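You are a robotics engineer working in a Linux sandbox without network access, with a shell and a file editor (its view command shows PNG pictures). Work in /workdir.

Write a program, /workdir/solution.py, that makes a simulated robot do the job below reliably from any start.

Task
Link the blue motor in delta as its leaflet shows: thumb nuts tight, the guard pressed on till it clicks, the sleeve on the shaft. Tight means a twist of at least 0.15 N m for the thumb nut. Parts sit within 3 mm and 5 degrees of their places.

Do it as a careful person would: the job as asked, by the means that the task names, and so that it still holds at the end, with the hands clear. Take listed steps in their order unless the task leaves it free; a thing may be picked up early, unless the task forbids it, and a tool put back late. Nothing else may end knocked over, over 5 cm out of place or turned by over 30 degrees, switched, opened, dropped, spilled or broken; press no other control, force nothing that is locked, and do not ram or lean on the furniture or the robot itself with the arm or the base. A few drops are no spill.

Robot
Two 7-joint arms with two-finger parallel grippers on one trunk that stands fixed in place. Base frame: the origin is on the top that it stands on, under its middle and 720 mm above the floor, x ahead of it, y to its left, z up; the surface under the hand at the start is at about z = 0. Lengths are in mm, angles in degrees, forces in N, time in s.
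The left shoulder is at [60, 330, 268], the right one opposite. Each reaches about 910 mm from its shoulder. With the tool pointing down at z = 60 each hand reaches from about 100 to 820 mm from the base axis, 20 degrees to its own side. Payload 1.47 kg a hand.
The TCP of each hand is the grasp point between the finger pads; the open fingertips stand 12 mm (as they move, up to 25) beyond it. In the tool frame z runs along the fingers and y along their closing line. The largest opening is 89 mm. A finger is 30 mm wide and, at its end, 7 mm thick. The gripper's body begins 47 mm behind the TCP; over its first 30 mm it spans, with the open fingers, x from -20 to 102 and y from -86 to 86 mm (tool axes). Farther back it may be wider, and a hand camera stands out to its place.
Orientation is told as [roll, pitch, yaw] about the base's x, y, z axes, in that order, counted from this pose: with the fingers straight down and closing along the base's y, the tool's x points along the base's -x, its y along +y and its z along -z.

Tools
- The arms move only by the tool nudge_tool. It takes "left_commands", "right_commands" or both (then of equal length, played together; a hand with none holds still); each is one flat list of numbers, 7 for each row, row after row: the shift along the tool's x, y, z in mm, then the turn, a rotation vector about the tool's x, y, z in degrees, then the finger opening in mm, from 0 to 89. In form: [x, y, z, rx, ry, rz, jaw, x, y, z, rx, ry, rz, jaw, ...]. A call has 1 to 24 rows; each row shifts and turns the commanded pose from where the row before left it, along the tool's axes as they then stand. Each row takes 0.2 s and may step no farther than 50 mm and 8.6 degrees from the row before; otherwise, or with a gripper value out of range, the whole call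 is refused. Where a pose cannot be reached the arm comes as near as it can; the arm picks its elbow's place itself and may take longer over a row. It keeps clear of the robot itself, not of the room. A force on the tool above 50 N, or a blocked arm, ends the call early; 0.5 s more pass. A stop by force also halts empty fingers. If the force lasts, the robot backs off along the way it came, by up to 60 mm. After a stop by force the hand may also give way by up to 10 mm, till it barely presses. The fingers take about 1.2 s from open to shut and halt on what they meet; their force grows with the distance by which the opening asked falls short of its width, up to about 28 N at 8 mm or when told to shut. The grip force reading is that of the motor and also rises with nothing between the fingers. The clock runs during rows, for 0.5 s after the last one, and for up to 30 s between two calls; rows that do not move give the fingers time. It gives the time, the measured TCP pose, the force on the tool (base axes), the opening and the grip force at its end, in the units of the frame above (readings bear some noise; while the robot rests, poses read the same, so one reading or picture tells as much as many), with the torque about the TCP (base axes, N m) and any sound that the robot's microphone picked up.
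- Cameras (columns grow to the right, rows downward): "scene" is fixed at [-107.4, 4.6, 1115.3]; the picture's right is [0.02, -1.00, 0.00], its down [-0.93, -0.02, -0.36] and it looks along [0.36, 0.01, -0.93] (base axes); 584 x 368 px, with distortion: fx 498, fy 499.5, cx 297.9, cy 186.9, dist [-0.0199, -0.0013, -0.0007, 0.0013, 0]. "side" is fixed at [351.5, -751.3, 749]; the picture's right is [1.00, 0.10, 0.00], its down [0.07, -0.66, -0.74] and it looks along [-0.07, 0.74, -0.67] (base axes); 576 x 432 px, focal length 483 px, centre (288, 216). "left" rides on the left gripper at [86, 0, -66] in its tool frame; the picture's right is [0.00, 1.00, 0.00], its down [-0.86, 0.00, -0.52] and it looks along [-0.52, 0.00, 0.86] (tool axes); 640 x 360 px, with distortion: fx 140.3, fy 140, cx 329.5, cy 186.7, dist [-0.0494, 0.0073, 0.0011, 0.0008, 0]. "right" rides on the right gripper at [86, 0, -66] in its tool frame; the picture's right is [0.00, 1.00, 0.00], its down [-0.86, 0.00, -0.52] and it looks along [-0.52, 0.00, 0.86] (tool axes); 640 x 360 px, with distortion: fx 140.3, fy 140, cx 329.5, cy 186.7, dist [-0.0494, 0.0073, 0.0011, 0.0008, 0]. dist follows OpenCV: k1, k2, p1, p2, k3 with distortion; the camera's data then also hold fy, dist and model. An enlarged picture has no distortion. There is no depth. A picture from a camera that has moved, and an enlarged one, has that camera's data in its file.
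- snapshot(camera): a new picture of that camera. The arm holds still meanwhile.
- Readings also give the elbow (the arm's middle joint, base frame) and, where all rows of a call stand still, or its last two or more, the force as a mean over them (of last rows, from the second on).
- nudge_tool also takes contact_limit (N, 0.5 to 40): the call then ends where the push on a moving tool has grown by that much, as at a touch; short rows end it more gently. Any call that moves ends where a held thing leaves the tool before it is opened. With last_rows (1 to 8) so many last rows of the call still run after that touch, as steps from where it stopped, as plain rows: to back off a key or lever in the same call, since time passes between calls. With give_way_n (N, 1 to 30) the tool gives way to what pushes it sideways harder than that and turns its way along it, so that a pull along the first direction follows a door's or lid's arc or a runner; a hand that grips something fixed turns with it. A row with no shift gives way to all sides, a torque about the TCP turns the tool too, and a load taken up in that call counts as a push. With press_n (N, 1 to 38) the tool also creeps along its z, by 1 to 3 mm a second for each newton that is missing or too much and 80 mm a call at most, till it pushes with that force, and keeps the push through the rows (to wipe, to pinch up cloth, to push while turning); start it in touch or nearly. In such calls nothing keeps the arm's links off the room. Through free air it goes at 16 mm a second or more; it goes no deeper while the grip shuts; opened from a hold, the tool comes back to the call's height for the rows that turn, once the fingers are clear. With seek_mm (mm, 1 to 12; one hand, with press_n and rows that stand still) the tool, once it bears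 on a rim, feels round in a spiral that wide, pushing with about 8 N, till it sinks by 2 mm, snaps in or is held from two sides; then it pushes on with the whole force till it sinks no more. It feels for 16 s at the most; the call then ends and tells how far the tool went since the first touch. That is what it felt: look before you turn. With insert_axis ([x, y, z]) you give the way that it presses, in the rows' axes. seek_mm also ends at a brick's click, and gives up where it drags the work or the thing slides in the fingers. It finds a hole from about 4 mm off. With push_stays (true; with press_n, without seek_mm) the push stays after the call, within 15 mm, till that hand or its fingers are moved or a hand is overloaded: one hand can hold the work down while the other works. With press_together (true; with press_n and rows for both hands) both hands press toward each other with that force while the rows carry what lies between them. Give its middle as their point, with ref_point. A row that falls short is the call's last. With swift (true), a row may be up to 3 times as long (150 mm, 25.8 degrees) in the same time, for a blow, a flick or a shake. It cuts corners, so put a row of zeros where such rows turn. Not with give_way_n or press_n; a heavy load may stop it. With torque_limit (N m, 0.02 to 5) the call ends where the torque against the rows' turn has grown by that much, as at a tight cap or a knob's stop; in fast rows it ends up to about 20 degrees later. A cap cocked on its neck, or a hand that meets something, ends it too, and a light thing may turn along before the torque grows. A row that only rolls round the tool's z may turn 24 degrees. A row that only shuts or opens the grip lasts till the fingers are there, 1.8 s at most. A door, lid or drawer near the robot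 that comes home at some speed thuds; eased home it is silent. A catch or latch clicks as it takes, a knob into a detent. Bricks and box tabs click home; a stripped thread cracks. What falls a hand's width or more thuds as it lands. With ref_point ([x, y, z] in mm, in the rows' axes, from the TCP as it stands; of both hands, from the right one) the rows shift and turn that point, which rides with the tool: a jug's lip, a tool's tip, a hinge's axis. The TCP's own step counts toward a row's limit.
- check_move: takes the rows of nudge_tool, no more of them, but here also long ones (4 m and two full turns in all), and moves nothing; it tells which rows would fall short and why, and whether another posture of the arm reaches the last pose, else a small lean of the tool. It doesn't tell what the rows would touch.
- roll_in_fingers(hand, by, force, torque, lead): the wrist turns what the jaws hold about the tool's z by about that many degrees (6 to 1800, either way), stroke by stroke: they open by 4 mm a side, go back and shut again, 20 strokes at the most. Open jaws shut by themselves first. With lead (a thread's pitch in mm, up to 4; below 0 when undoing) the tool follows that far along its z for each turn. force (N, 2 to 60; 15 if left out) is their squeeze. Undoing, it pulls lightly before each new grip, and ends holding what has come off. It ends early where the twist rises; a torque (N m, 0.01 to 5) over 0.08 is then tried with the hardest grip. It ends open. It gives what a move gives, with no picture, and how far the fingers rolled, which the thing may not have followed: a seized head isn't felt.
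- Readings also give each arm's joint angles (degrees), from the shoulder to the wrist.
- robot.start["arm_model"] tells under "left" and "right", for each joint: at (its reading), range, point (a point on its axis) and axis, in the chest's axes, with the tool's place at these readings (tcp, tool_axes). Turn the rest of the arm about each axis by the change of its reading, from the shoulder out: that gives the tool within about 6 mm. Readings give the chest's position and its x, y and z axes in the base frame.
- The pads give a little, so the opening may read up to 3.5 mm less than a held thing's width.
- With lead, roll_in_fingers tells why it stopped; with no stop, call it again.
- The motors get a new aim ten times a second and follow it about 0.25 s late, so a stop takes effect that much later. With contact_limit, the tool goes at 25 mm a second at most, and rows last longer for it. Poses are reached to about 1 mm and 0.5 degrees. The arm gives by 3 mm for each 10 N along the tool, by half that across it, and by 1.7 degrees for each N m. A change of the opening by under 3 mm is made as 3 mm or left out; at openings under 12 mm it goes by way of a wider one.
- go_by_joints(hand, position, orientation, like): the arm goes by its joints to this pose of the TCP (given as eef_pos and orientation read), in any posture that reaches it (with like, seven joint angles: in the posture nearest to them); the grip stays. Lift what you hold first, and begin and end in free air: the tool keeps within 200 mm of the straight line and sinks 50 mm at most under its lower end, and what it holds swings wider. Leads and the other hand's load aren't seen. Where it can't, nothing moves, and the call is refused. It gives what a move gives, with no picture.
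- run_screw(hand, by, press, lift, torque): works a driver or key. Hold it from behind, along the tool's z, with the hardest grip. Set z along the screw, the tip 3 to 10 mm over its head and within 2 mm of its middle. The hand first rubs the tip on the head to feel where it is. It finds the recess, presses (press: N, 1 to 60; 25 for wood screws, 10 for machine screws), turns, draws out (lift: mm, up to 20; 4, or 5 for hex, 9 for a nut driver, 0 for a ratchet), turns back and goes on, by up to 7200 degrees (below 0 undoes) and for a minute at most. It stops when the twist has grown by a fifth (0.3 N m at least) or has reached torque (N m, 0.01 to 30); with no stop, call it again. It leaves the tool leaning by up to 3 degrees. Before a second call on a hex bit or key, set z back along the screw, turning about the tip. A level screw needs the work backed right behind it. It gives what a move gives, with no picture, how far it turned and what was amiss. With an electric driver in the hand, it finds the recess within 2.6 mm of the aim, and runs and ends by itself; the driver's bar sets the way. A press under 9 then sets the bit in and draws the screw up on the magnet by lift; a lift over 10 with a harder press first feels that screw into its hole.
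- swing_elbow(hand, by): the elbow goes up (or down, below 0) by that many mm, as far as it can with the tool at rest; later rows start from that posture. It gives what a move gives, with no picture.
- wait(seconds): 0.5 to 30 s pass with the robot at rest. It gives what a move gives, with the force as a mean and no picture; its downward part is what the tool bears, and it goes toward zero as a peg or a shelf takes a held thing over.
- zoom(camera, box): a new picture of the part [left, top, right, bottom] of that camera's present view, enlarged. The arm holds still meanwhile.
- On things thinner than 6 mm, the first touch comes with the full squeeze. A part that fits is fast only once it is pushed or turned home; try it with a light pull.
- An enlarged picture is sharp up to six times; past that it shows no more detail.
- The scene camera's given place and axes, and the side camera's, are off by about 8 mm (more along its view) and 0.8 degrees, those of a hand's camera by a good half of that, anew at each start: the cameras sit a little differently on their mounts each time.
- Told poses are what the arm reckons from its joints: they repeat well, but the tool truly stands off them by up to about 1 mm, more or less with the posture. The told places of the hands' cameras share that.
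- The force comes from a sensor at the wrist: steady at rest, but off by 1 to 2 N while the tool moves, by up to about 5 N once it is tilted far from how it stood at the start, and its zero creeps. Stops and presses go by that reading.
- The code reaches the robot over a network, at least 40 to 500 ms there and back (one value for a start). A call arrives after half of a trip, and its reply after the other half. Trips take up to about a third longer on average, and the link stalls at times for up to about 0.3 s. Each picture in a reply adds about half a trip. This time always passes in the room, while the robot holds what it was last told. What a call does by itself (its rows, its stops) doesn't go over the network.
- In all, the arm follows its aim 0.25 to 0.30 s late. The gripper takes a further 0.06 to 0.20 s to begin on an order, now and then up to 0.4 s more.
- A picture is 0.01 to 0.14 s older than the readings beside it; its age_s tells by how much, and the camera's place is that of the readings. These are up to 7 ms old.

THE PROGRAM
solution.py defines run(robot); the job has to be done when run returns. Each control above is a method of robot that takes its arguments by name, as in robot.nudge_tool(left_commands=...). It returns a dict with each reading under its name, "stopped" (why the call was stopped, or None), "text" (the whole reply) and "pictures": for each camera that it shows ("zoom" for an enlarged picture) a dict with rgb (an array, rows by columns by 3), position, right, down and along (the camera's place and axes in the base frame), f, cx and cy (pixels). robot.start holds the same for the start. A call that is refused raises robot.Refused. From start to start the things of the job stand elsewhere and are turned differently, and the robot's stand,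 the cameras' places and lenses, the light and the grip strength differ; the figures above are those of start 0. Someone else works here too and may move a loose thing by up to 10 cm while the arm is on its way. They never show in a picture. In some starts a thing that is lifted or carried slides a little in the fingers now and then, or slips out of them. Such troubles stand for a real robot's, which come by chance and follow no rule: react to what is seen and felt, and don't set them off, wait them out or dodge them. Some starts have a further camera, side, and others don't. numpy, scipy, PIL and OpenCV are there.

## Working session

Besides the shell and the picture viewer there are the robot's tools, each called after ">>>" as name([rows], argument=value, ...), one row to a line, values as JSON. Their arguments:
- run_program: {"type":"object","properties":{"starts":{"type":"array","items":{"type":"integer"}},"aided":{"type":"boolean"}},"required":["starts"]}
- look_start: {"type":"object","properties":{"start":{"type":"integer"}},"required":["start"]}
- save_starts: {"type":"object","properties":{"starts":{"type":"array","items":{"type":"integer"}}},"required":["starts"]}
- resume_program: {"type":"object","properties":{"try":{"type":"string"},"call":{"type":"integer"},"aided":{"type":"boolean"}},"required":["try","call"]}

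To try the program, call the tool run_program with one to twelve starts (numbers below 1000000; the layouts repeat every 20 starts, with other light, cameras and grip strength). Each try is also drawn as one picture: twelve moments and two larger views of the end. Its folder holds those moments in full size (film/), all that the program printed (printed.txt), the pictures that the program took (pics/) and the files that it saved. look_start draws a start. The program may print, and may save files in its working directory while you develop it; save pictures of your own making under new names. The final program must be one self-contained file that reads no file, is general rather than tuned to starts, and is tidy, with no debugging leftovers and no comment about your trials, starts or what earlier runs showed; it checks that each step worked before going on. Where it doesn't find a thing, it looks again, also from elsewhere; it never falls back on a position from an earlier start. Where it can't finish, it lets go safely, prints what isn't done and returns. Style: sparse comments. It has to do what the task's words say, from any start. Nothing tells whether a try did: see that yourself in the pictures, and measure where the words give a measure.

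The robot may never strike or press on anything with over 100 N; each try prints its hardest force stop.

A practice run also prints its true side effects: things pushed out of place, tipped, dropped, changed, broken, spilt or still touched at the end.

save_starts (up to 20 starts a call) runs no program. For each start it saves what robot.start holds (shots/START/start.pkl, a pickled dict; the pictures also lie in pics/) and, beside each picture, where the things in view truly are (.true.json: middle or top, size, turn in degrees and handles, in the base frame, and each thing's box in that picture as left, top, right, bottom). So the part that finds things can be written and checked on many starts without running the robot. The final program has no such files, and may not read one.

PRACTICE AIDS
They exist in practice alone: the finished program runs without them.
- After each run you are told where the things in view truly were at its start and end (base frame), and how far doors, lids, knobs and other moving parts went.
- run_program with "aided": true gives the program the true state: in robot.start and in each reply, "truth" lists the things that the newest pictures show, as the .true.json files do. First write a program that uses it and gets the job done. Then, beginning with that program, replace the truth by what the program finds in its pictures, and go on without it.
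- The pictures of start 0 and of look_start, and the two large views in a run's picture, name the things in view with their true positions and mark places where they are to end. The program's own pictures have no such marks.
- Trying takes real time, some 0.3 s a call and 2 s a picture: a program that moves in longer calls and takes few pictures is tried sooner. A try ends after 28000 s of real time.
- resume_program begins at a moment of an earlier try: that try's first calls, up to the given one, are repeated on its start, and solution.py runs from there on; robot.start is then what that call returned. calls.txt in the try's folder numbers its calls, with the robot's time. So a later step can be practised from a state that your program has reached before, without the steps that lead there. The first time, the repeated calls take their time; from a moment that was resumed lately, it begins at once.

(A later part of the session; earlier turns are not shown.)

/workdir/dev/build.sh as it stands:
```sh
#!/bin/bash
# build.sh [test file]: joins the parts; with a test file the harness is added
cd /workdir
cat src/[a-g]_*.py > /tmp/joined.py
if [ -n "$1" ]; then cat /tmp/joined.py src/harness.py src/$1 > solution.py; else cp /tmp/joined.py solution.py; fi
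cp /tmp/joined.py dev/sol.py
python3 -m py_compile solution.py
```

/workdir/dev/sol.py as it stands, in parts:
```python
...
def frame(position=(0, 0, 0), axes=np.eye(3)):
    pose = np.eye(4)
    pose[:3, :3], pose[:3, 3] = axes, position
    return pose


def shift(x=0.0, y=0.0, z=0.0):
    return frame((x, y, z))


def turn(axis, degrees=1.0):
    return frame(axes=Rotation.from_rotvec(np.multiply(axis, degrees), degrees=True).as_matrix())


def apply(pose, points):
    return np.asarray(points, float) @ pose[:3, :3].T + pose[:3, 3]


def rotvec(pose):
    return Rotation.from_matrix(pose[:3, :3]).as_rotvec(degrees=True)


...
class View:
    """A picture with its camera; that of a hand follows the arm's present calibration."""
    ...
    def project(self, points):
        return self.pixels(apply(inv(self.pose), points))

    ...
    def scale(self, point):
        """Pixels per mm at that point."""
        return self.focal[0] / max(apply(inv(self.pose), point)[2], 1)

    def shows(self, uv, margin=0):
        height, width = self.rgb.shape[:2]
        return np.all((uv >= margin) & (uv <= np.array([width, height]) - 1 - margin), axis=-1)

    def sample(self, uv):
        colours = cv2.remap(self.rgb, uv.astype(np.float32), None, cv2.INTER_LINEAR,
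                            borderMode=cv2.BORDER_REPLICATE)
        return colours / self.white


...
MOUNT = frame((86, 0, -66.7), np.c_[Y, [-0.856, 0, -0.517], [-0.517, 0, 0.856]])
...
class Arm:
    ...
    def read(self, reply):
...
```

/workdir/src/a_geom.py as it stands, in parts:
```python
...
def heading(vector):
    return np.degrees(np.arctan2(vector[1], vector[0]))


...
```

```bash
cd /workdir; grep -h -e check -e NOT -e REF runs/013*/log.txt | cut -c1-250; cat > dev/sheet.py <<'EOF'
import sys,pickle,glob,cv2,numpy as np
def sheet(ims,out,cols,scale=1.0):
    ims=[cv2.resize(i,None,fx=scale,fy=scale,interpolation=cv2.INTER_AREA if scale<1 else cv2.INTER_CUBIC) for i in ims]
    h=max(i.shape[0] for i in ims); w=max(i.shape[1] for i in ims)
    W=np.zeros((h*((len(ims)+cols-1)//cols),w*cols,3),np.uint8)
    for k,i in enumerate(ims): W[k//cols*h:k//cols*h+i.shape[0],k%cols*w:k%cols*w+i.shape[1]]=i
    cv2.imwrite(out,W[...,::-1])
def label(im,t):
    im=np.ascontiguousarray(im).copy(); cv2.putText(im,t,(2,11),0,.42,(255,0,255),1); return im
EOF
python3 -c "
import sys; sys.path.insert(0,'dev')
from sheet import *
ims=[]
for d in sorted(glob.glob('runs/01[23]_*')):
    S=pickle.load(open(d+'/shots.pkl','rb'))
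    ims+=[label(s['pic']['rgb'],d[5:]+s['arm']) for s in S if s['tag']=='survey']
print(S[0]['keys'])
sheet(ims,'/tmp/a.png',4,.75)
"
```

```text
#12 check left hand would fall short: row 7, 8 (row 7: the arm is stretched; short by 5.0 mm and 3.0 degrees; no clear posture reaches the last pose from here; it does with the tool turned by [-13.0, -7.0, 0.0] degrees about the base axes)
NOT REACHED [ 357.75 -194.85  243.82]
['stopped', 'text', '2.15 times; it has an f, cx and cy of its own', 'truth', 'pictures']
```

View /tmp/a.png

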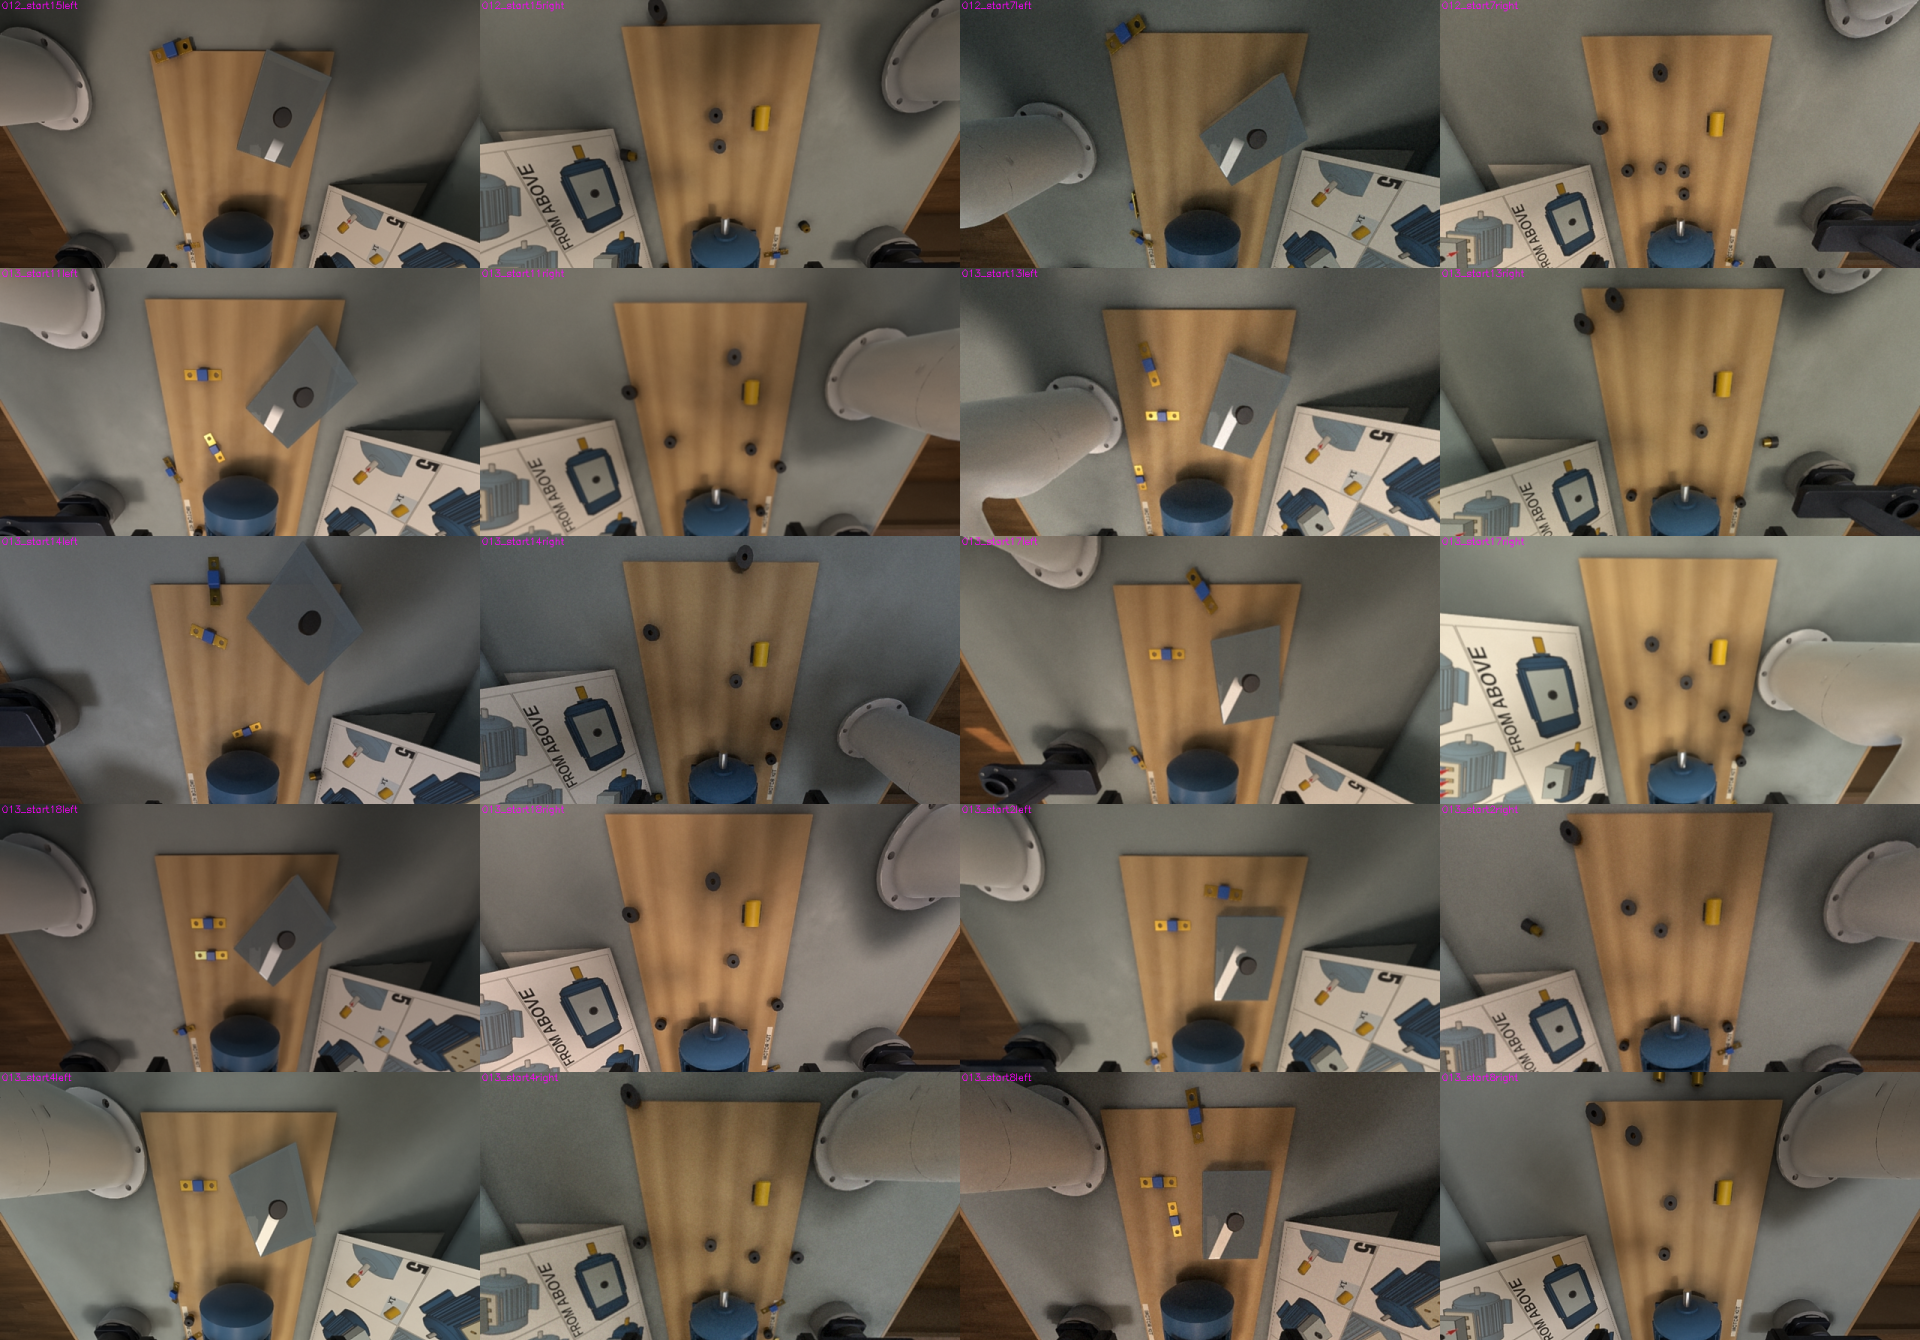

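```bash
cd /workdir; python3 -c "
import sys; sys.path.insert(0,'dev')
from sheet import *
ims=[];cal=[]
for d in sorted(glob.glob('runs/01[23]_*')):
    S=pickle.load(open(d+'/shots.pkl','rb'))
    ims+=[label(s['pic']['rgb'][79:279,220:420],d[14:]+s['arm'][0]) for s in S if s['tag'] in('thumb nut','blue strap link','shaft sleeve')]
    cal+=[label(s['pic']['rgb'],d[14:]+s['arm'][0]) for s in S if s['tag']=='cal']
print(len(ims))
sheet(ims,'/tmp/a.png',13,.75)
sheet(cal[:10]+cal[72::3],'/tmp/b.png',5,.6)
"
```

```text
104
```

View /tmp/a.png

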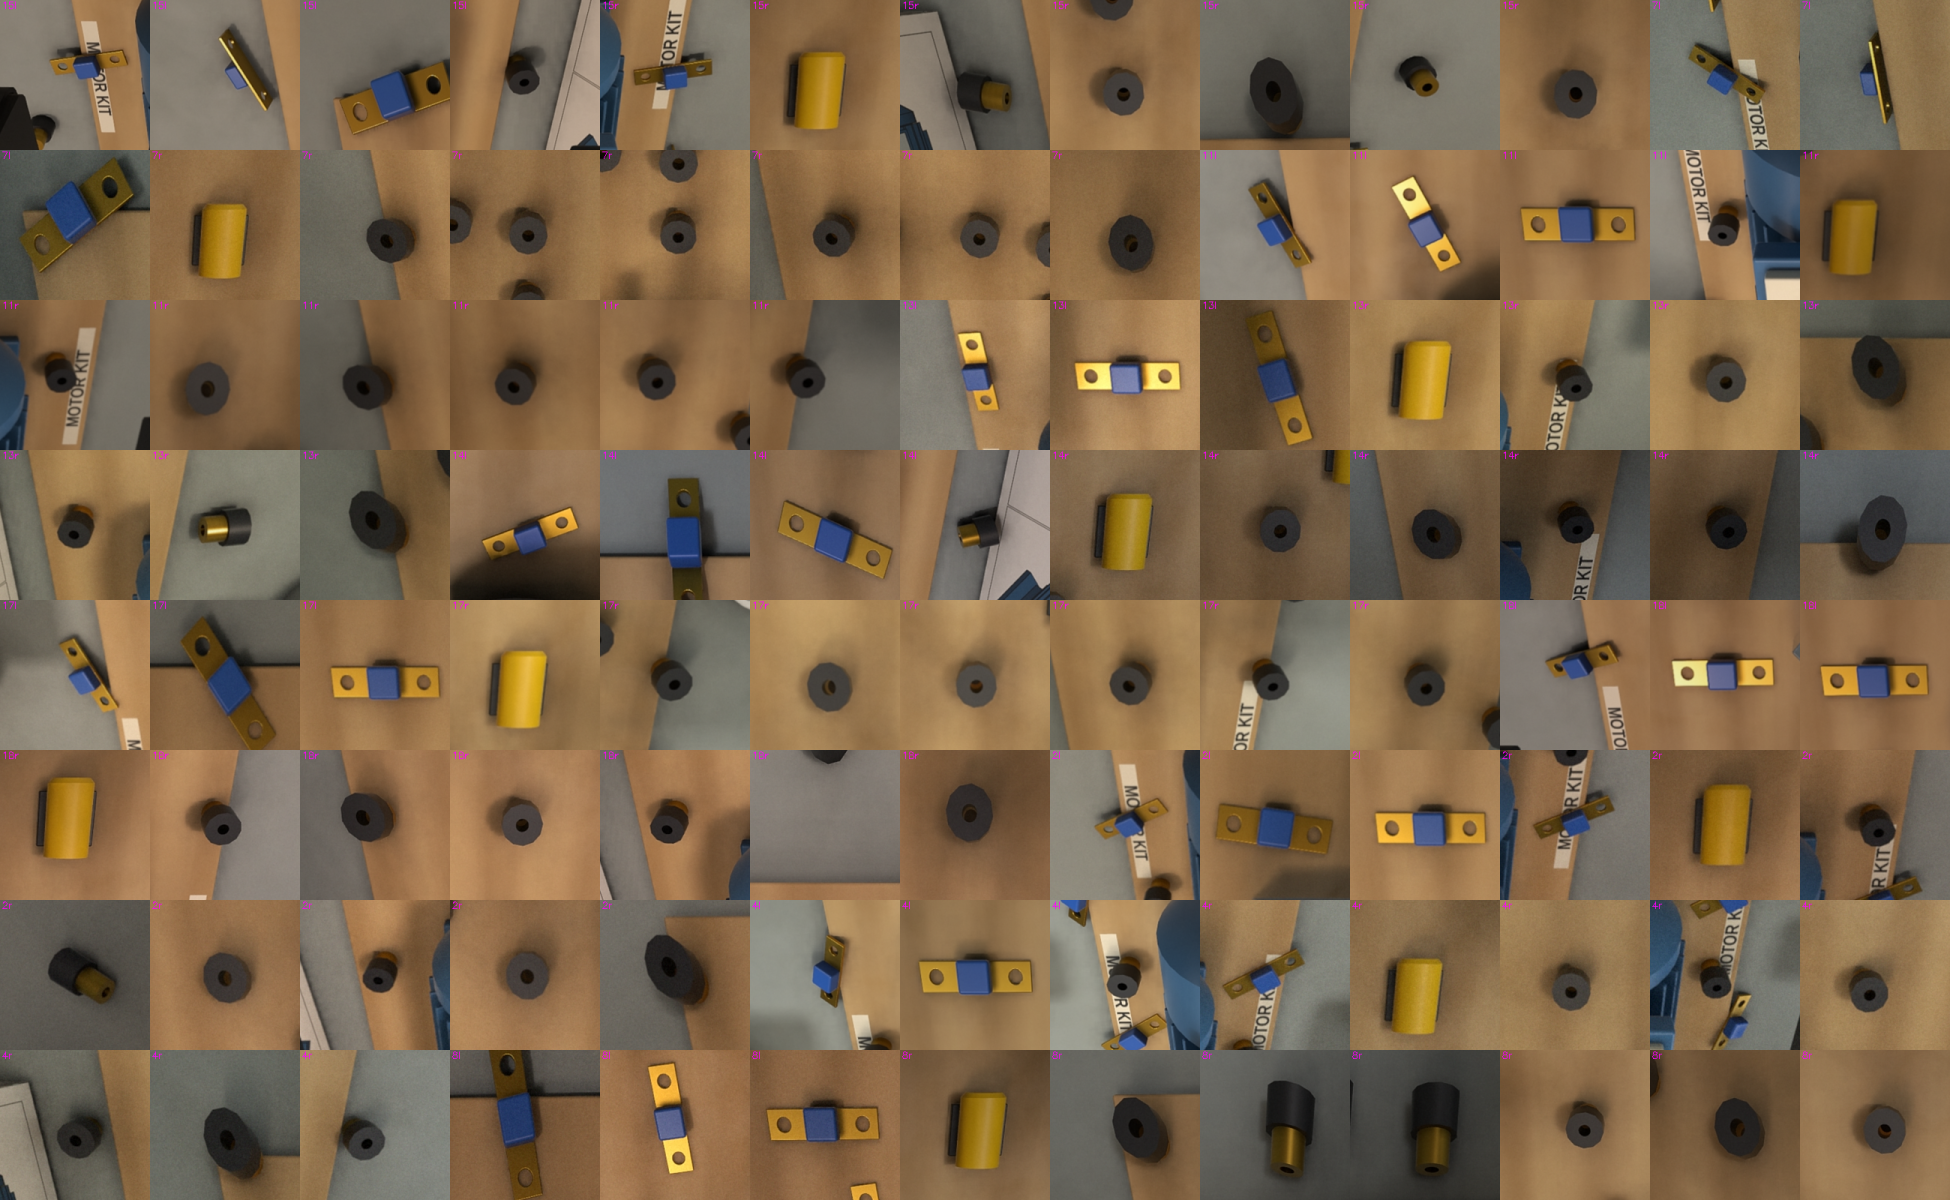

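View /tmp/b.png

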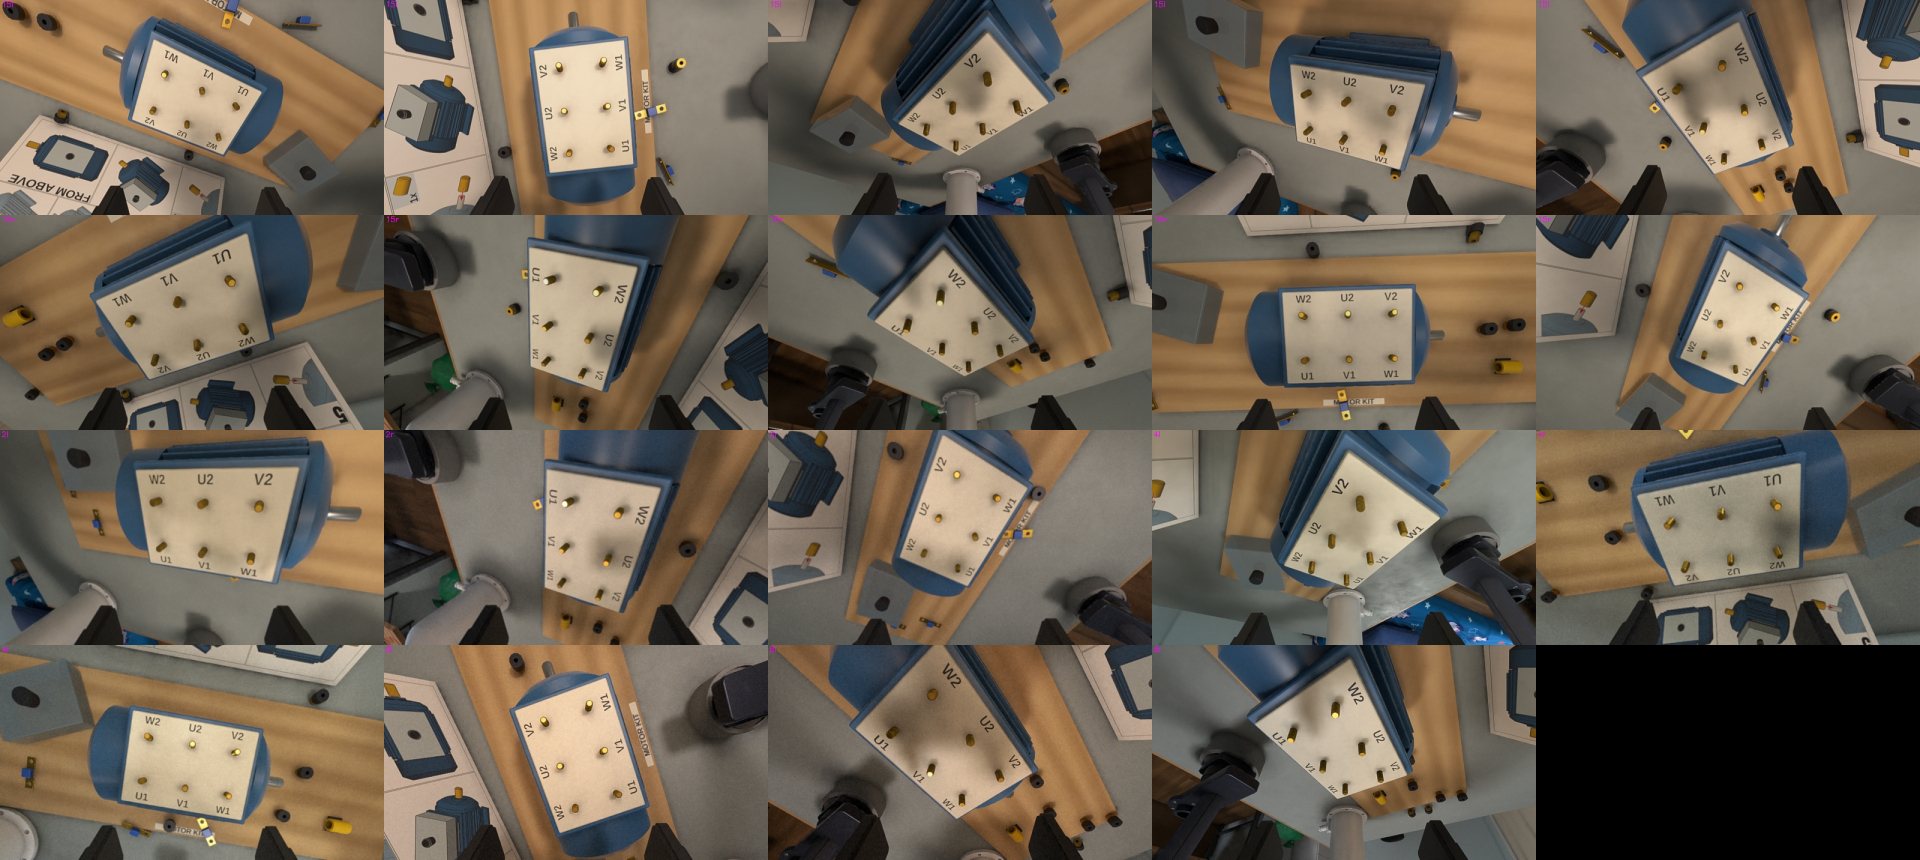

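```bash
cd /workdir; cat > src/c_fit.py <<'EOF'
# ---------------------------------------------------------------- shapes

class Solid:
    """A convex piece of a model, or a flat mark that shows toward `facing`."""

    def __init__(self, points, tone=None, facing=None, hole=False):
        self.points, self.tone = np.array(points, float), tone
        self.facing, self.hole = facing, hole
        self.planes = None
        if facing is None:
            self.planes = np.unique(ConvexHull(self.points).equations.round(5), axis=0)

    def entry(self, eye, rays, grow=0.0):
        """The share of each ray at which it enters the solid, infinite if it misses."""
        slopes = rays @ self.planes[:, :3].T
        slopes[np.abs(slopes) < 1e-9] = 1e-9
        cuts = (grow - self.planes[:, :3] @ eye - self.planes[:, 3]) / slopes
        first = np.where(slopes < 0, cuts, -np.inf).max(1)
        return np.where(first < np.where(slopes > 0, cuts, np.inf).min(1), first, np.inf)


def block(low, high, bevel=0.0):
    """The corners of a box, its edges rounded off by the bevel."""
    points = []
    for signs in itertools.product((-1, 1), repeat=3):
        corner = np.where(np.array(signs) > 0, high, low) - bevel * np.array(signs)
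        for way in ((1, 0, 0), (0, 1, 0), (0, 0, 1), (1, 1, 0), (1, 0, 1), (0, 1, 1)):
            points.append(corner + bevel * np.multiply(signs, way) / norm(way))
    return np.unique(points, axis=0)


def lathe(profile, x=0.0, y=0.0, sides=20):
    """The points of a turned body about z, from (radius, height) pairs."""
    return [(x + r * np.cos(a), y + r * np.sin(a), z) for r, z in profile
            for a in np.arange(sides) * 2 * np.pi / sides]


PLATE_Z, BOARD, TABLE = 155.4, -146.0, -155.4
STUDS = [(x, y) for y in (-40, 0, 40) for x in (20, -20)]
PLATE = [Solid(block((-42, -59, -4), (42, 59, 0), 0.8), 'cream')] + [
    Solid(lathe([(2.9, 0), (2.9, 11.5), (1.9, 12.5)], x, y), 'brass') for x, y in STUDS]
SHAFT_AXIS = shift(0, -130, -78.4) @ turn(X, 90)
SHAFT = [Solid(lathe([(7, -30), (7, -0.6), (6.4, 0)]), 'steel')]
LINK = [Solid(block((-8, -7.5, 1.5), (8, 7.5, 11), 1.2), 'blue'),
        Solid(block((-28, -7.5, 0), (28, 7.5, 1.5)), 'brass')] + [
    Solid(lathe([(3.5, 0.75)], x), 'brass', way, True) for x in (-20, 20) for way in (Z, -Z)]
NUT = [Solid(lathe([(10.4, 9), (10.4, 23)], sides=24), 'black'),
       Solid(lathe([(7, 0), (7, 9)]), 'brass'),
       Solid(lathe([(3.3, 23)]), 'bore', Z), Solid(lathe([(3, 0)]), 'bore', -Z)]
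SLEEVE = [Solid(lathe([(11, 0), (11, 31.5), (9.5, 33)]), 'yellow'),
          Solid(lathe([(7, 0)]), 'bore', -Z)]
GUARD = [Solid(lathe([(13, 39), (13, 59)]), 'black'),
         Solid(block((-46.5, -63.5, 0), (46.5, 63.5, 39)), 'grey'),
         Solid(block((-46.5, -63.5, 39), (46.5, 63.5, 39)), 'grey', Z)]
LEAFLET = [Solid(block((0, -210, 0), (325, 210, 0)), 'cream', Z)]


def fingers(opening):
    tip = np.interp(opening, (40, 89), (25, 12))
    pad = block((-15, opening / 2, tip - 55), (15, opening / 2 + 7, tip))
    back = block((-9, opening / 2, tip - 70), (9, opening / 2 + 14, tip - 9))
    return [Solid(part * (1, side, 1)) for part in (pad, back) for side in (-1, 1)]


# ---------------------------------------------------------------- fitting shapes to pictures

# How the log of red, green and blue changes from a tone out to its surroundings.
CONTRAST = {'black': (0.6, 0.5, 0.4), 'bore': (0.5, 0.5, 0.5), 'blue': (0.9, 0.2, -0.8),
            'brass': (-0.45, -0.45, 0.9), 'yellow': (-0.45, -0.55, 1.0), 'grey': (1.0, 0, -1.0),
            'cream': (-0.9, -0.4, 0), 'steel': (0.5, 0, -0.5)}
FREE = (20, 20, 20, 30, 30, 30)
LEVEL = (20, 20, 0, 0, 0, 30)


def blockers_of(view, scene):
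    blockers = list(scene)
    if view.arm:
        blockers.append((fingers(view.jaw), view.tool))
    return blockers


def blocked(points, view, blockers):
    hidden = np.zeros(len(points), bool)
    for solids, pose in blockers:
        eye, local = apply(inv(pose), view.pose[:3, 3]), apply(inv(pose), points)
        for solid in solids:
            if solid.planes is not None:
                hidden |= solid.entry(eye, local - eye, 0.8) < 1
    return hidden


def outline(model, pose, view, blockers):
    """Visible points on the model's outlines, with their outward normals in the picture."""
    to_camera = inv(view.pose) @ pose
    eye = inv(to_camera)[:3, 3]
    points, normals, contrasts = [], [], []
    for solid in model:
        if solid.facing is not None and (eye - solid.points[0]) @ solid.facing < 0:
            continue
        uv = view.pixels(apply(to_camera, solid.points))
        a = cv2.convexHull(uv.astype(np.float32), returnPoints=False).ravel()
        b = np.roll(a, -1)
        sides = uv[b] - uv[a]
        lengths = norm(sides, axis=1) + 1e-9
        ends = np.cumsum(lengths)
        count = int(np.clip(ends[-1] / 4, 6, 150))
        along = (np.arange(count) + 0.5) * ends[-1] / count
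        k = np.searchsorted(ends, along)
        share = ((ends[k] - along) / lengths[k])[:, None]
        points.append(share * solid.points[a[k]] + (1 - share) * solid.points[b[k]])
        normals.append(sides[k, ::-1] * (1, -1) / lengths[k, None] * (-1 if solid.hole else 1))
        contrasts.append(np.tile(CONTRAST[solid.tone], (count, 1)))
    points, normals, contrasts = (np.concatenate(a) for a in (points, normals, contrasts))
    seen = view.shows(view.pixels(apply(to_camera, points)), 4)
    seen &= ~blocked(apply(pose, points), view, blockers)
    for solid in model:
        if solid.planes is not None:
            seen &= solid.entry(eye, points - eye, -0.8 if len(model) == 1 else -0.25) > 0.99
    return points[seen], normals[seen], contrasts[seen]


def find_edges(view, uv, normals, contrasts, reach):
    """How far along each normal the likeliest edge lies, in pixels, and its strength."""
    step = max(0.7, reach / 12)
    count = int(reach / step) + 3
    offsets = np.arange(-count, count + 1) * step
    lines = uv[:, None] + offsets[:, None] * normals[:, None]
    aside = normals[:, None, ::-1] * (1.3, -1.3)
    colours = (view.sample(lines - aside) + view.sample(lines) + view.sample(lines + aside)) / 3
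    slopes = (colours[:, 2:] - colours[:, :-2]) / (2 * min(step, 1.5))
    level = ndimage.uniform_filter1d(colours, max(3, int(6 / step) | 1), 1)[:, 1:-1]
    slopes /= level + 12
    strength = np.maximum((slopes * contrasts[:, None]).sum(-1), 0) + 0.35 * norm(slopes, axis=-1)
    offsets = offsets[1:-1]
    peak = (strength[:, 1:-1] >= strength[:, 2:]) & (strength[:, 1:-1] >= strength[:, :-2])
    near = np.exp(-(offsets[1:-1] / reach) ** 2)
    rows, best = np.arange(len(uv)), (strength[:, 1:-1] * peak * near).argmax(1) + 1
    before, top, after = (strength[rows, best + k] for k in (-1, 0, 1))
    fine = np.clip(0.5 * (before - after) / (before - 2 * top + after - 1e-9), -0.5, 0.5)
    return offsets[best] + fine * step, top * peak[rows, best - 1]


def match(model, pose, view, blockers, reach):
    """Outline points with the edge found for each: points, pixels, normals, misses, trust."""
    points, normals, contrasts = outline(model, pose, view, blockers)
    uv = view.project(apply(pose, points))
    if len(points) == 0:
        return points, uv, normals, np.zeros(0), np.zeros(0)
    misses, strength = find_edges(view, uv, normals, contrasts, reach)
    trust = np.clip((strength - 0.015) / 0.035, 0, 1)
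    return points, uv + misses[:, None] * normals, normals, misses, trust


def fit(model, pose, views, leeway=FREE, reaches=(4, 2, 1, 0.5), axes=np.eye(3), scene=()):
    """Moves the model onto the edges in the views.

    leeway gives the likely shift (mm) and turn (degrees) about the axes; reaches the
    distances (mm) at which edges are looked for, round by round.
    """
    middle = np.concatenate([solid.points for solid in model]).mean(0)
    blockers = [blockers_of(view, scene) for view in views]
    moved = np.zeros(6)
    for reach in reaches:
        centre, slopes, misses, trusts = apply(pose, middle), [], [], []
        for view, hiding in zip(views, blockers):
            pixels = max(2.0, reach * view.scale(centre))
            points, _, normals, miss, trust = match(model, pose, view, hiding, pixels)
            points = apply(pose, points)
            local = apply(inv(view.pose), points)
            pull = normals * view.focal / local[:, 2:]
            pull = np.c_[pull, -(pull * local[:, :2]).sum(1) / local[:, 2]] @ view.pose[:3, :3].T
            slopes.append(np.c_[pull @ axes, np.radians(np.cross(points - centre, pull)) @ axes]
                          / pixels)
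            misses.append(miss / pixels)
            trusts.append(trust)
        slopes, misses, trusts = (np.concatenate(a) for a in (slopes, misses, trusts))
        step, stiff = np.zeros(6), 0.5 / (np.array(leeway) + 1e-3) ** 2 / max(reach, 0.5) ** 2
        for width in (0.7, 0.4, 0.3):
            weighted = slopes.T * trusts / (1 + ((misses - slopes @ step) / width) ** 2) ** 2
            step = np.linalg.solve(weighted @ slopes + np.diag(stiff),
                                   weighted @ misses - stiff * moved)
        moved += step
        pose = frame(centre + axes @ step[:3]) @ turn(axes @ step[3:]) @ frame(-centre) @ pose
    return pose


def support(model, pose, view, scene=()):
    """The share of the model's visible outline that has an edge under it."""
    *_, misses, trust = match(model, pose, view, blockers_of(view, scene), 3.0)
    return (trust / (1 + (misses / 1.3) ** 4)).sum() / (len(trust) + 3)


EOF
cat > dev/viz.py <<'EOF'
import sys,pickle,glob; sys.path.insert(0,'/workdir/dev')
from sheet import *
import sol; from sol import *
np.set_printoptions(precision=2,suppress=True,linewidth=200)
class FakeArm:
    def __init__(s,name): s.name=name; s.mount=MOUNT; s.white=np.ones(3,np.float32); s.opening=89
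def load(d):
    S=pickle.load(open(d+'/shots.pkl','rb')); arms={n:FakeArm(n) for n in('left','right')}
    for s in S:
        a=arms[s['arm']]; a.opening=s['jaw']; s['view']=View(s['pic'],a,s['tool'])
    return S,arms
def draw(s,model,pose,half=None,z=2,scene=(),text='',gamma=.75):
    v=s['view']; im=(255*(s['pic']['rgb']/255.)**gamma).astype(np.uint8)
    im=cv2.resize(im,None,fx=z,fy=z,interpolation=cv2.INTER_CUBIC)
    if pose is not None:
        P,uv,n,m,t=match(model,pose,v,blockers_of(v,scene),3.)
        for q,mm,tt in zip(v.project(apply(pose,P)),m,t):
            cv2.circle(im,tuple(int(round(x*16)) for x in (q+.5)*z-.5),12,(0,255,0) if tt>.5 and abs(mm)<1.3 else (255,0,0),-1,cv2.LINE_AA,4)
    if half:
        c=v.project(apply(pose,np.concatenate([x.points for x in model]).mean(0))) if pose is not None else v.project(s['point'])
        im=cv2.getRectSubPix(im,(2*half*z,2*half*z),tuple(float(int(x*z))+.5 for x in c))
    return label(im,text)
EOF
cat > /tmp/t.py <<'EOF'
exec(open('/workdir/dev/viz.py').read())
import time
def plate_guess(view, C):
    grid=np.stack(np.meshgrid(np.arange(-90,90.)+C[0],np.arange(-110,110.)+C[1],[C[2]],indexing='ij'),-1)[:,:,0]
    rgb=view.sample(view.project(grid))
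    ref=np.median(rgb[70:110,80:140].reshape(-1,3),0)
    r=np.log((rgb+5)/(ref+5)); like=(np.abs(r[...,0]-r[...,2])<.15)&(r.mean(-1)>-.45)
    blue=r[...,2]-r[...,0]>.35
    sc=ndimage.uniform_filter(like*1.-blue,(84,118))
    i=np.unravel_index(sc.argmax(),sc.shape); return frame(grid[i]),ref
ims=[]
for d in sorted(glob.glob('runs/01[23]_*')):
    S,arms=load(d); m=[t for t in S[0]['truth'] if t['name']=='blue motor'][0]['centre']
    C=S[0]['point']
    for s in S:
        if s['tag']!='cal': continue
        t0=time.time(); T,ref=plate_guess(s['view'],C)
        T=fit(PLATE,T,[s['view']],FREE,(8,5,3,2,1,.5)); s['T']=T; su=support(PLATE,T,s['view'])
        print(d[14:],s['arm'][0],T[:3,3]-m,rotvec(T),round(su,2),end=' | ')
        if len(ims)<4: ims.append(draw(s,PLATE,T,170))
    print(time.time()-t0)
sheet(ims,'/tmp/a.png',2)
EOF
dev/build.sh t_collect.py; python3 /tmp/t.py | cut -c1-700 | head -4
```

```text
15 l [ 2.72 10.6  60.41] [ 0.07  0.14 -0.13] 0.9 | 15 l [-0.93  9.14 58.45] [-0.08  0.38 -0.4 ] 0.96 | 15 l [-5.65 13.03 60.97] [-0.82 -0.51 -0.01] 0.9 | 15 l [-81.1   18.64  69.59] [-0.27 -2.84 -0.5 ] 0.25 | 15 l [-65.27  19.91  89.21] [ 12.65 -16.06  -9.65] 0.24 | 15 r [ 2.1   7.9  68.87] [ 0.01 -0.42  0.83] 0.83 | 15 r [-83.85 116.11  68.62] [ 3.22  5.12 -7.42] 0.14 | 15 r [-88.78 101.57  64.27] [ 18.45  11.1  -26.98] 0.23 | 15 r [-3.23  7.34 67.86] [0.16 0.36 0.79] 0.94 | 15 r [-1.71 10.01 69.76] [0.01 0.21 0.69] 0.9 | 0.028703689575195312
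7 l [-4.52  5.76 79.71] [-0.24 -0.47 -0.06] 0.89 | 7 l [ 0.26  9.48 79.94] [ 0.2  -0.15  0.01] 0.94 | 7 l [ 5.75  1.79 76.83] [ 0.28 -0.53 -0.28] 0.82 | 7 l [ 4.65  4.33 78.23] [ 0.24  0.02 -0.26] 0.86 | 7 l [ 1.44 11.96 79.16] [ 0.71 -0.26 -0.08] 0.85 | 7 r [ 1.48  6.23 60.96] [ 0.19 -0.62  0.1 ] 0.85 | 7 r [-2.76  3.54 62.33] [ 0.52 -0.14  0.07] 0.88 | 7 r [-4.24  3.66 62.38] [ 0.1   0.33 -0.09] 0.85 | 7 r [-1.97  9.   60.37] [-0.84  0.12 -0.23] 0.95 | 7 r [-2.51 11.12 61.99] [-0.6  0.8  0. ] 0.9 | 0.025002479553222656
11 l [-5.23  6.52 75.62] [-0.05 -0.59 -0.13] 0.88 | 11 l [-0.14  7.48 76.69] [ 0.24 -0.06 -0.07] 0.93 | 11 l [ 4.33  0.5  73.44] [ 0.02  0.02 -0.12] 0.81 | 11 l [ 4.32  3.9  74.83] [-0.08 -0.03 -0.26] 0.85 | 11 l [ 2.83 11.52 74.86] [ 0.45  0.51 -0.13] 0.82 | 11 r [-0.28  1.14 61.65] [-0.04  0.3   0.33] 0.81 | 11 r [-6.7   4.33 64.57] [0.54 1.68 0.01] 0.8 | 11 r [-7.92  9.49 62.02] [0.18 0.58 0.44] 0.79 | 11 r [-0.37 14.45 62.14] [-0.1  -0.64  0.27] 0.91 | 11 r [ 5.29 13.34 63.54] [-0.59 -0.57  0.14] 0.85 | 0.024226903915405273
13 l [-1.24  7.02 71.26] [-0.48 -0.55 -0.13] 0.87 | 13 l [ 0.54  8.35 70.75] [ 0.15 -0.11 -0.16] 0.94 | 13 l [ 1.75  5.95 69.72] [ 0.03 -0.8  -0.44] 0.82 | 13 l [ 1.4   6.76 70.58] [ 0.36 -0.29 -0.46] 0.84 | 13 l [ 0.77  8.92 70.46] [ 0.7   0.89 -0.25] 0.82 | 13 r [-4.31  7.86 71.15] [ 0.3  -0.76 -0.08] 0.81 | 13 r [-0.29 11.58 71.61] [ 0.36  0.34 -0.17] 0.83 | 13 r [ 1.7  12.4  69.85] [ 0.2   0.29 -0.19] 0.82 | 13 r [ 0.7   9.25 72.93] [-0.46  0.1  -0.27] 0.93 | 13 r [ 3.15  6.13 72.74] [-0.58  0.54 -0.22] 0.89 | 0.02594900131225586
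```

View /tmp/a.png

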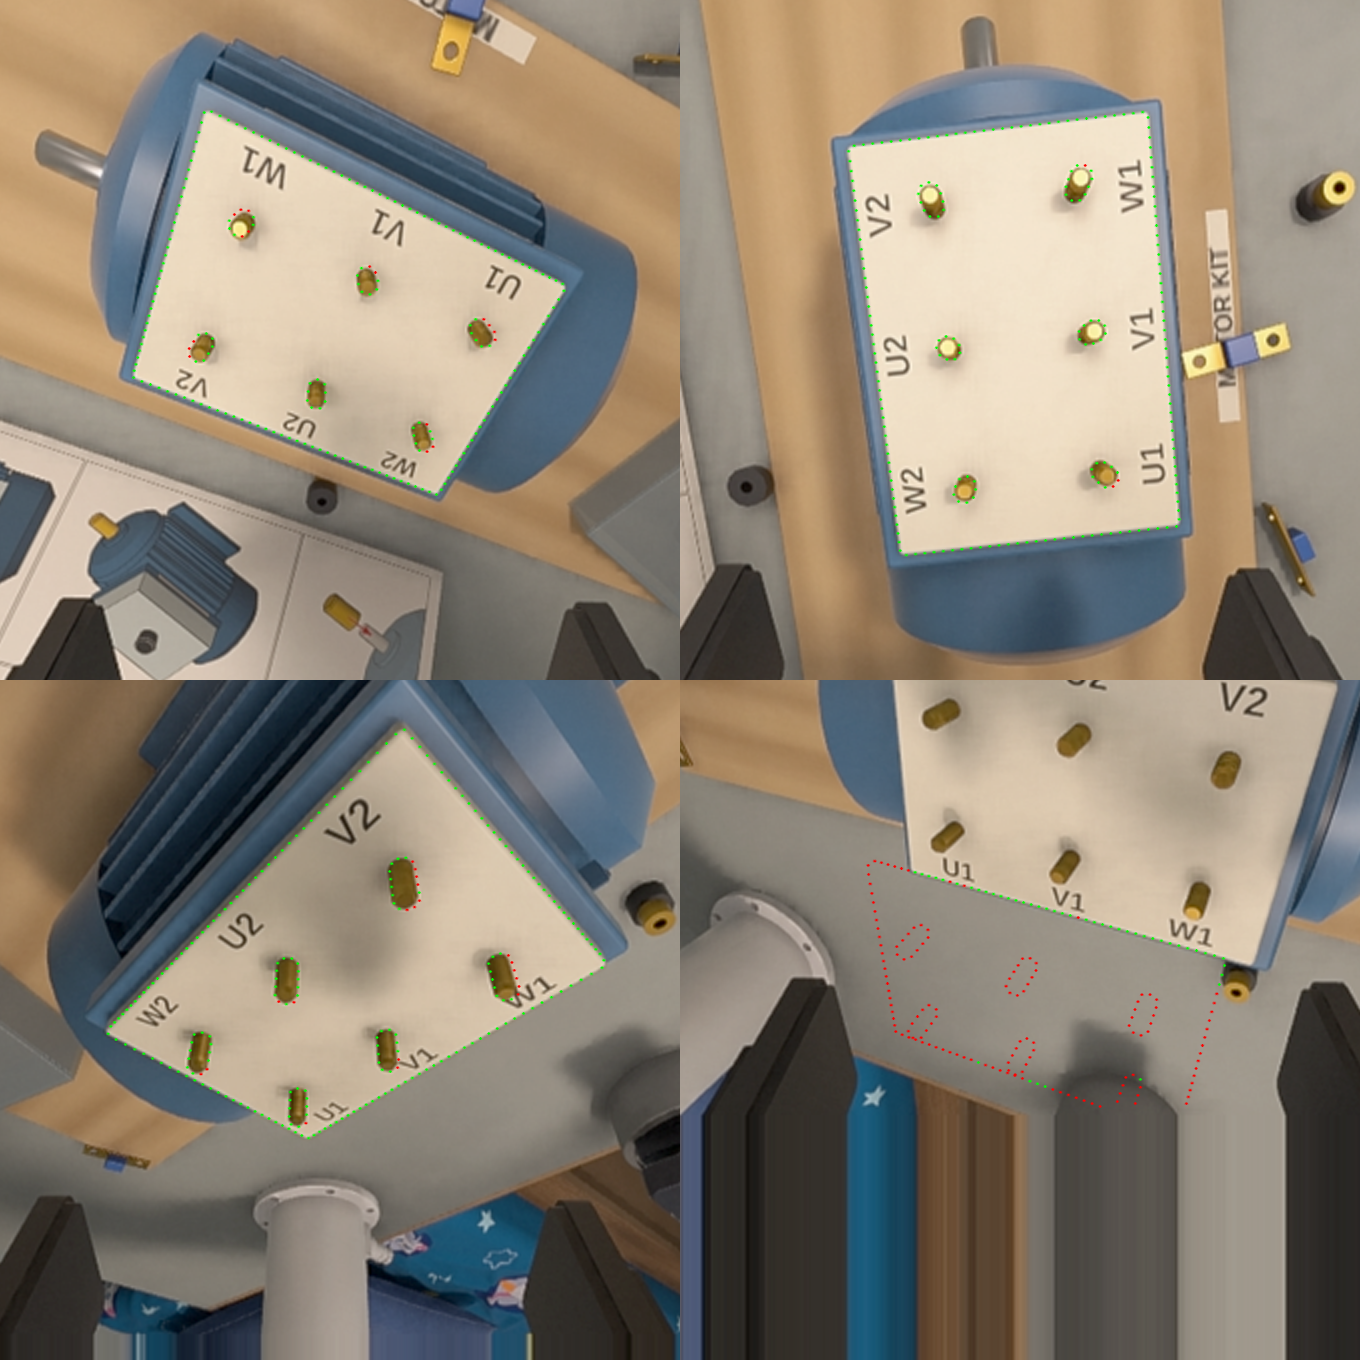

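```bash
cd /workdir; cat >> src/c_fit.py <<'EOF'
def slide(model, pose, view, radius, scene=(), count=3):
    """The best few poses found by shifting the model's outline about in the picture."""
    points, normals, contrasts = outline(model, pose, view, blockers_of(view, scene))
    if len(points) < 10:
        return [pose]
    points = apply(pose, points)
    centre = points.mean(0)
    step = radius * view.scale(centre) / 12
    shifts = np.stack(np.meshgrid(*[np.arange(-12, 13) * step] * 2), -1).reshape(-1, 2)
    uv = view.project(points)[:, None] + shifts
    across = max(step, 1.5) * normals[:, None]
    change = np.log((view.sample(uv + across) + 12) / (view.sample(uv - across) + 12))
    score = np.clip((change * contrasts[:, None]).sum(-1), -0.1, 0.35).mean(0).reshape(25, 25)
    peaks = np.flatnonzero(score == ndimage.maximum_filter(score, 3))
    peaks = peaks[np.argsort(-score.ravel()[peaks])[:count]]
    return [frame(view.pose[:3, :2] @ shifts[k] / view.scale(centre)) @ pose for k in peaks]


def track(model, pose, view, radius, leeway=FREE, axes=np.eye(3), scene=()):
    """The model's pose within about that radius of the one given, and its support."""
    reaches = [reach for reach in (8, 5, 3) if reach < radius / 2] + [2, 1.5, 1, 0.5]
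    found = []
    for guess in [pose] + slide(model, pose, view, radius, scene):
        way = (guess - pose)[:3, 3]
        sight = pose[:3, 3] - view.pose[:3, 3]
        leeways = np.array(leeway[:3]) + 1e-3
        along = axes.T @ sight / leeways
        way = way - sight * (axes.T @ way / leeways) @ along / (along @ along)
        guess = fit(model, frame(way) @ pose, [view], leeway, reaches, axes, scene)
        found.append((guess, support(model, guess, view, scene)))
    return max(found, key=lambda pair: pair[1])


def adjust_mount(sightings, mount):
    """The camera's mount and the plate's pose that explain sightings from several sides."""
    matches = [(view, *match(PLATE, pose, view, blockers_of(view, ()), 2.5))
               for view, pose in sightings]

    def poses(x):
        return mount @ frame(x[:3]) @ turn(x[3:6]), frame(x[6:9]) @ turn(Z, x[9])

    def misses(x):
        camera, plate = poses(x)
        out = [x[:3] / 10, x[3:6] * 2]
        for view, points, edges, normals, _, trust in matches:
            uv = view.pixels(apply(inv(view.tool @ camera) @ plate, points))
            out.append(((uv - edges) * normals).sum(1) * trust)
        return np.concatenate(out)

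    first = sightings[0][1]
    start = [0] * 6 + [*first[:3, 3], heading(first[:3, 0])]
    result = least_squares(misses, least_squares(misses, start).x, loss='soft_l1', f_scale=0.5)
    return *poses(result.x), np.median(np.abs(result.fun))


EOF
cat >> dev/viz.py <<'EOF'
def calib(S,arms,verbose=False):
    plates={}
    for n,a in arms.items():
        T=frame(S[0]['point']); sights=[]
        for s in S:
            if s['tag']!='cal' or s['arm']!=n: continue
            P,su=track(sol.PLATE,T,s['view'],30)
            if su>.6: sights.append((s['view'],P)); T=frame(P[:3,3])
            else: print('miss',su)
        a.mount,plates[n],e=adjust_mount(sights,a.mount)
        if verbose: print(n,(a.mount-MOUNT)[:3,3],rotvec(inv(MOUNT)@a.mount),plates[n][:3,3],rotvec(plates[n])[2].round(2),round(e,3),[round(float(support(sol.PLATE,plates[n],v)),2) for v,_ in sights],end=' ')
        cols=np.concatenate([v.sample(v.project(apply(plates[n],[[(x,y,0) for x in(-8,0,8) for y in range(-50,51,5)]])))[0] for v,_ in sights])
        a.cream=np.median(cols,0)
        if verbose: print(a.cream)
    return plates
EOF
cat > /tmp/t.py <<'EOF'
exec(open('/workdir/dev/viz.py').read())
for d in sorted(glob.glob('runs/01[23]_*')):
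    S,arms=load(d); print(d); calib(S,arms,True)
EOF
dev/build.sh t_collect.py; time python3 /tmp/t.py
```

```text
runs/012_start15
left [ 6.75 -0.36 -6.52] [-0.86 -0.12 -0.17] [352.77  10.52 155.85] -0.11 0.362 [0.9, 0.96, 0.89, 0.89, 0.88] [208.74 184.42 154.16]
right [ 2.35 -1.1   1.64] [ 0.09 -0.01  0.63] [352.79  10.1  155.91] 0.2 0.462 [0.8, 0.84, 0.88, 0.94, 0.88] [176.26 160.97 138.02]
runs/012_start7
left [-4.09  0.07 13.57] [-0.15  0.08 -0.12] [302.85 109.96 154.77] 0.08 0.409 [0.88, 0.94, 0.73, 0.84, 0.82] [186.57 177.61 150.97]
right [ 2.59  1.13 -6.31] [ 0.25 -0.07  0.19] [301.78 109.73 155.92] -0.25 0.446 [0.83, 0.88, 0.86, 0.94, 0.89] [193.   171.71 140.2 ]
runs/013_start11
left [-5.06 -0.14  9.97] [ 0.05  0.09 -0.04] [302.78 -40.29 154.21] -0.06 0.368 [0.88, 0.92, 0.81, 0.84, 0.78] [202.16 180.02 152.82]
right [ 2.97  6.11 -4.04] [-0.26  0.01  0.99] [303.03 -39.99 155.08] -0.57 0.58 [0.81, 0.76, 0.75, 0.86, 0.77] [179.06 158.92 133.96]
runs/013_start13
left [-0.15 -1.35  4.46] [-0.4   0.53  0.04] [253.14 109.92 155.51] -0.03 0.409 [0.87, 0.93, 0.82, 0.84, 0.83] [224.53 204.54 173.51]
miss 0.4182799820880346
right [-2.48  0.64  5.11] [-0.3  -0.   -0.17] [253.04 110.18 155.96] -0.02 0.438 [0.84, 0.82, 0.91, 0.88] [207.14 191.47 157.47]
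runs/013_start14
left [ 1.22 -0.81  4.96] [ 0.25 -0.09  0.12] [ 353.37 -190.03  155.2 ] -0.14 0.335 [0.91, 0.95, 0.86, 0.87] [179.88 162.33 144.37]
right [-0.59 -3.04 -2.4 ] [ 0.39 -0.48  0.5 ] [ 354.33 -189.64  155.2 ] -0.77 0.41 [0.84, 0.87, 0.78, 0.95, 0.89] [132.77 125.85 112.51]
runs/013_start17
left [-1.6   1.45  0.59] [ 0.08 -0.91  0.85] [253.46 -89.58 154.6 ] -1.03 0.425 [0.86, 0.88, 0.78, 0.83, 0.78] [206.25 179.12 145.28]
right [ 0.92 -6.   -0.99] [0.04 1.22 0.37] [252.81 -90.23 155.24] 0.09 0.615 [0.74, 0.82, 0.71, 0.9, 0.79] [223.66 207.74 175.08]
runs/013_start18
left [ 5.11 -1.17 -5.79] [-1.18  0.61  0.2 ] [352.66  10.94 154.85] 0.44 0.436 [0.85, 0.93, 0.82, 0.85, 0.85] [171.46 151.28 129.85]
right [-0.42  1.24  5.34] [-1.24  0.52 -0.41] [353.21   9.38 155.98] 0.58 0.498 [0.74, 0.86, 0.87, 0.87, 0.9] [221.36 193.88 168.13]
runs/013_start2
left [-2.43 -1.16  4.51] [-0.22  0.27 -0.16] [353.66 -39.94 155.27] 0.07 0.478 [0.86, 0.9, 0.8, 0.83, 0.81] [193.61 172.4  140.44]
miss 0.4923246115682825
right [-1.83 -2.45  4.02] [-0.48  0.29  0.77] [352.44 -39.92 155.27] -0.48 0.47 [0.84, 0.8, 0.91, 0.88] [203.15 180.29 153.99]
runs/013_start4
left [-0.83 -0.88  7.39] [-0.29 -0.02  0.73] [253.1   10.65 154.68] -0.5 0.371 [0.9, 0.93, 0.78, 0.89, 0.8] [228.53 210.86 176.56]
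right [ 4.14 -0.42 -1.5 ] [-0.07  0.74 -0.66] [252.7   10.09 155.84] 0.54 0.555 [0.72, 0.74, 0.84, 0.89, 0.84] [202.37 185.48 153.94]
runs/013_start8
left [-0.4   0.88  4.23] [-0.7   0.27  0.17] [253.01  10.27 154.61] 0.47 0.459 [0.89, 0.94, 0.83, 0.86, 0.85] [203.34 174.61 144.77]
right [ 1.09 -2.85 -0.89] [-0.43 -0.27  0.67] [252.54   9.25 155.65] -0.6 0.327 [0.86, 0.89, 0.9, 0.96, 0.86] [182.98 167.18 146.16]
real	0m27.733s
user	0m16.954s
sys	0m0.410s
```

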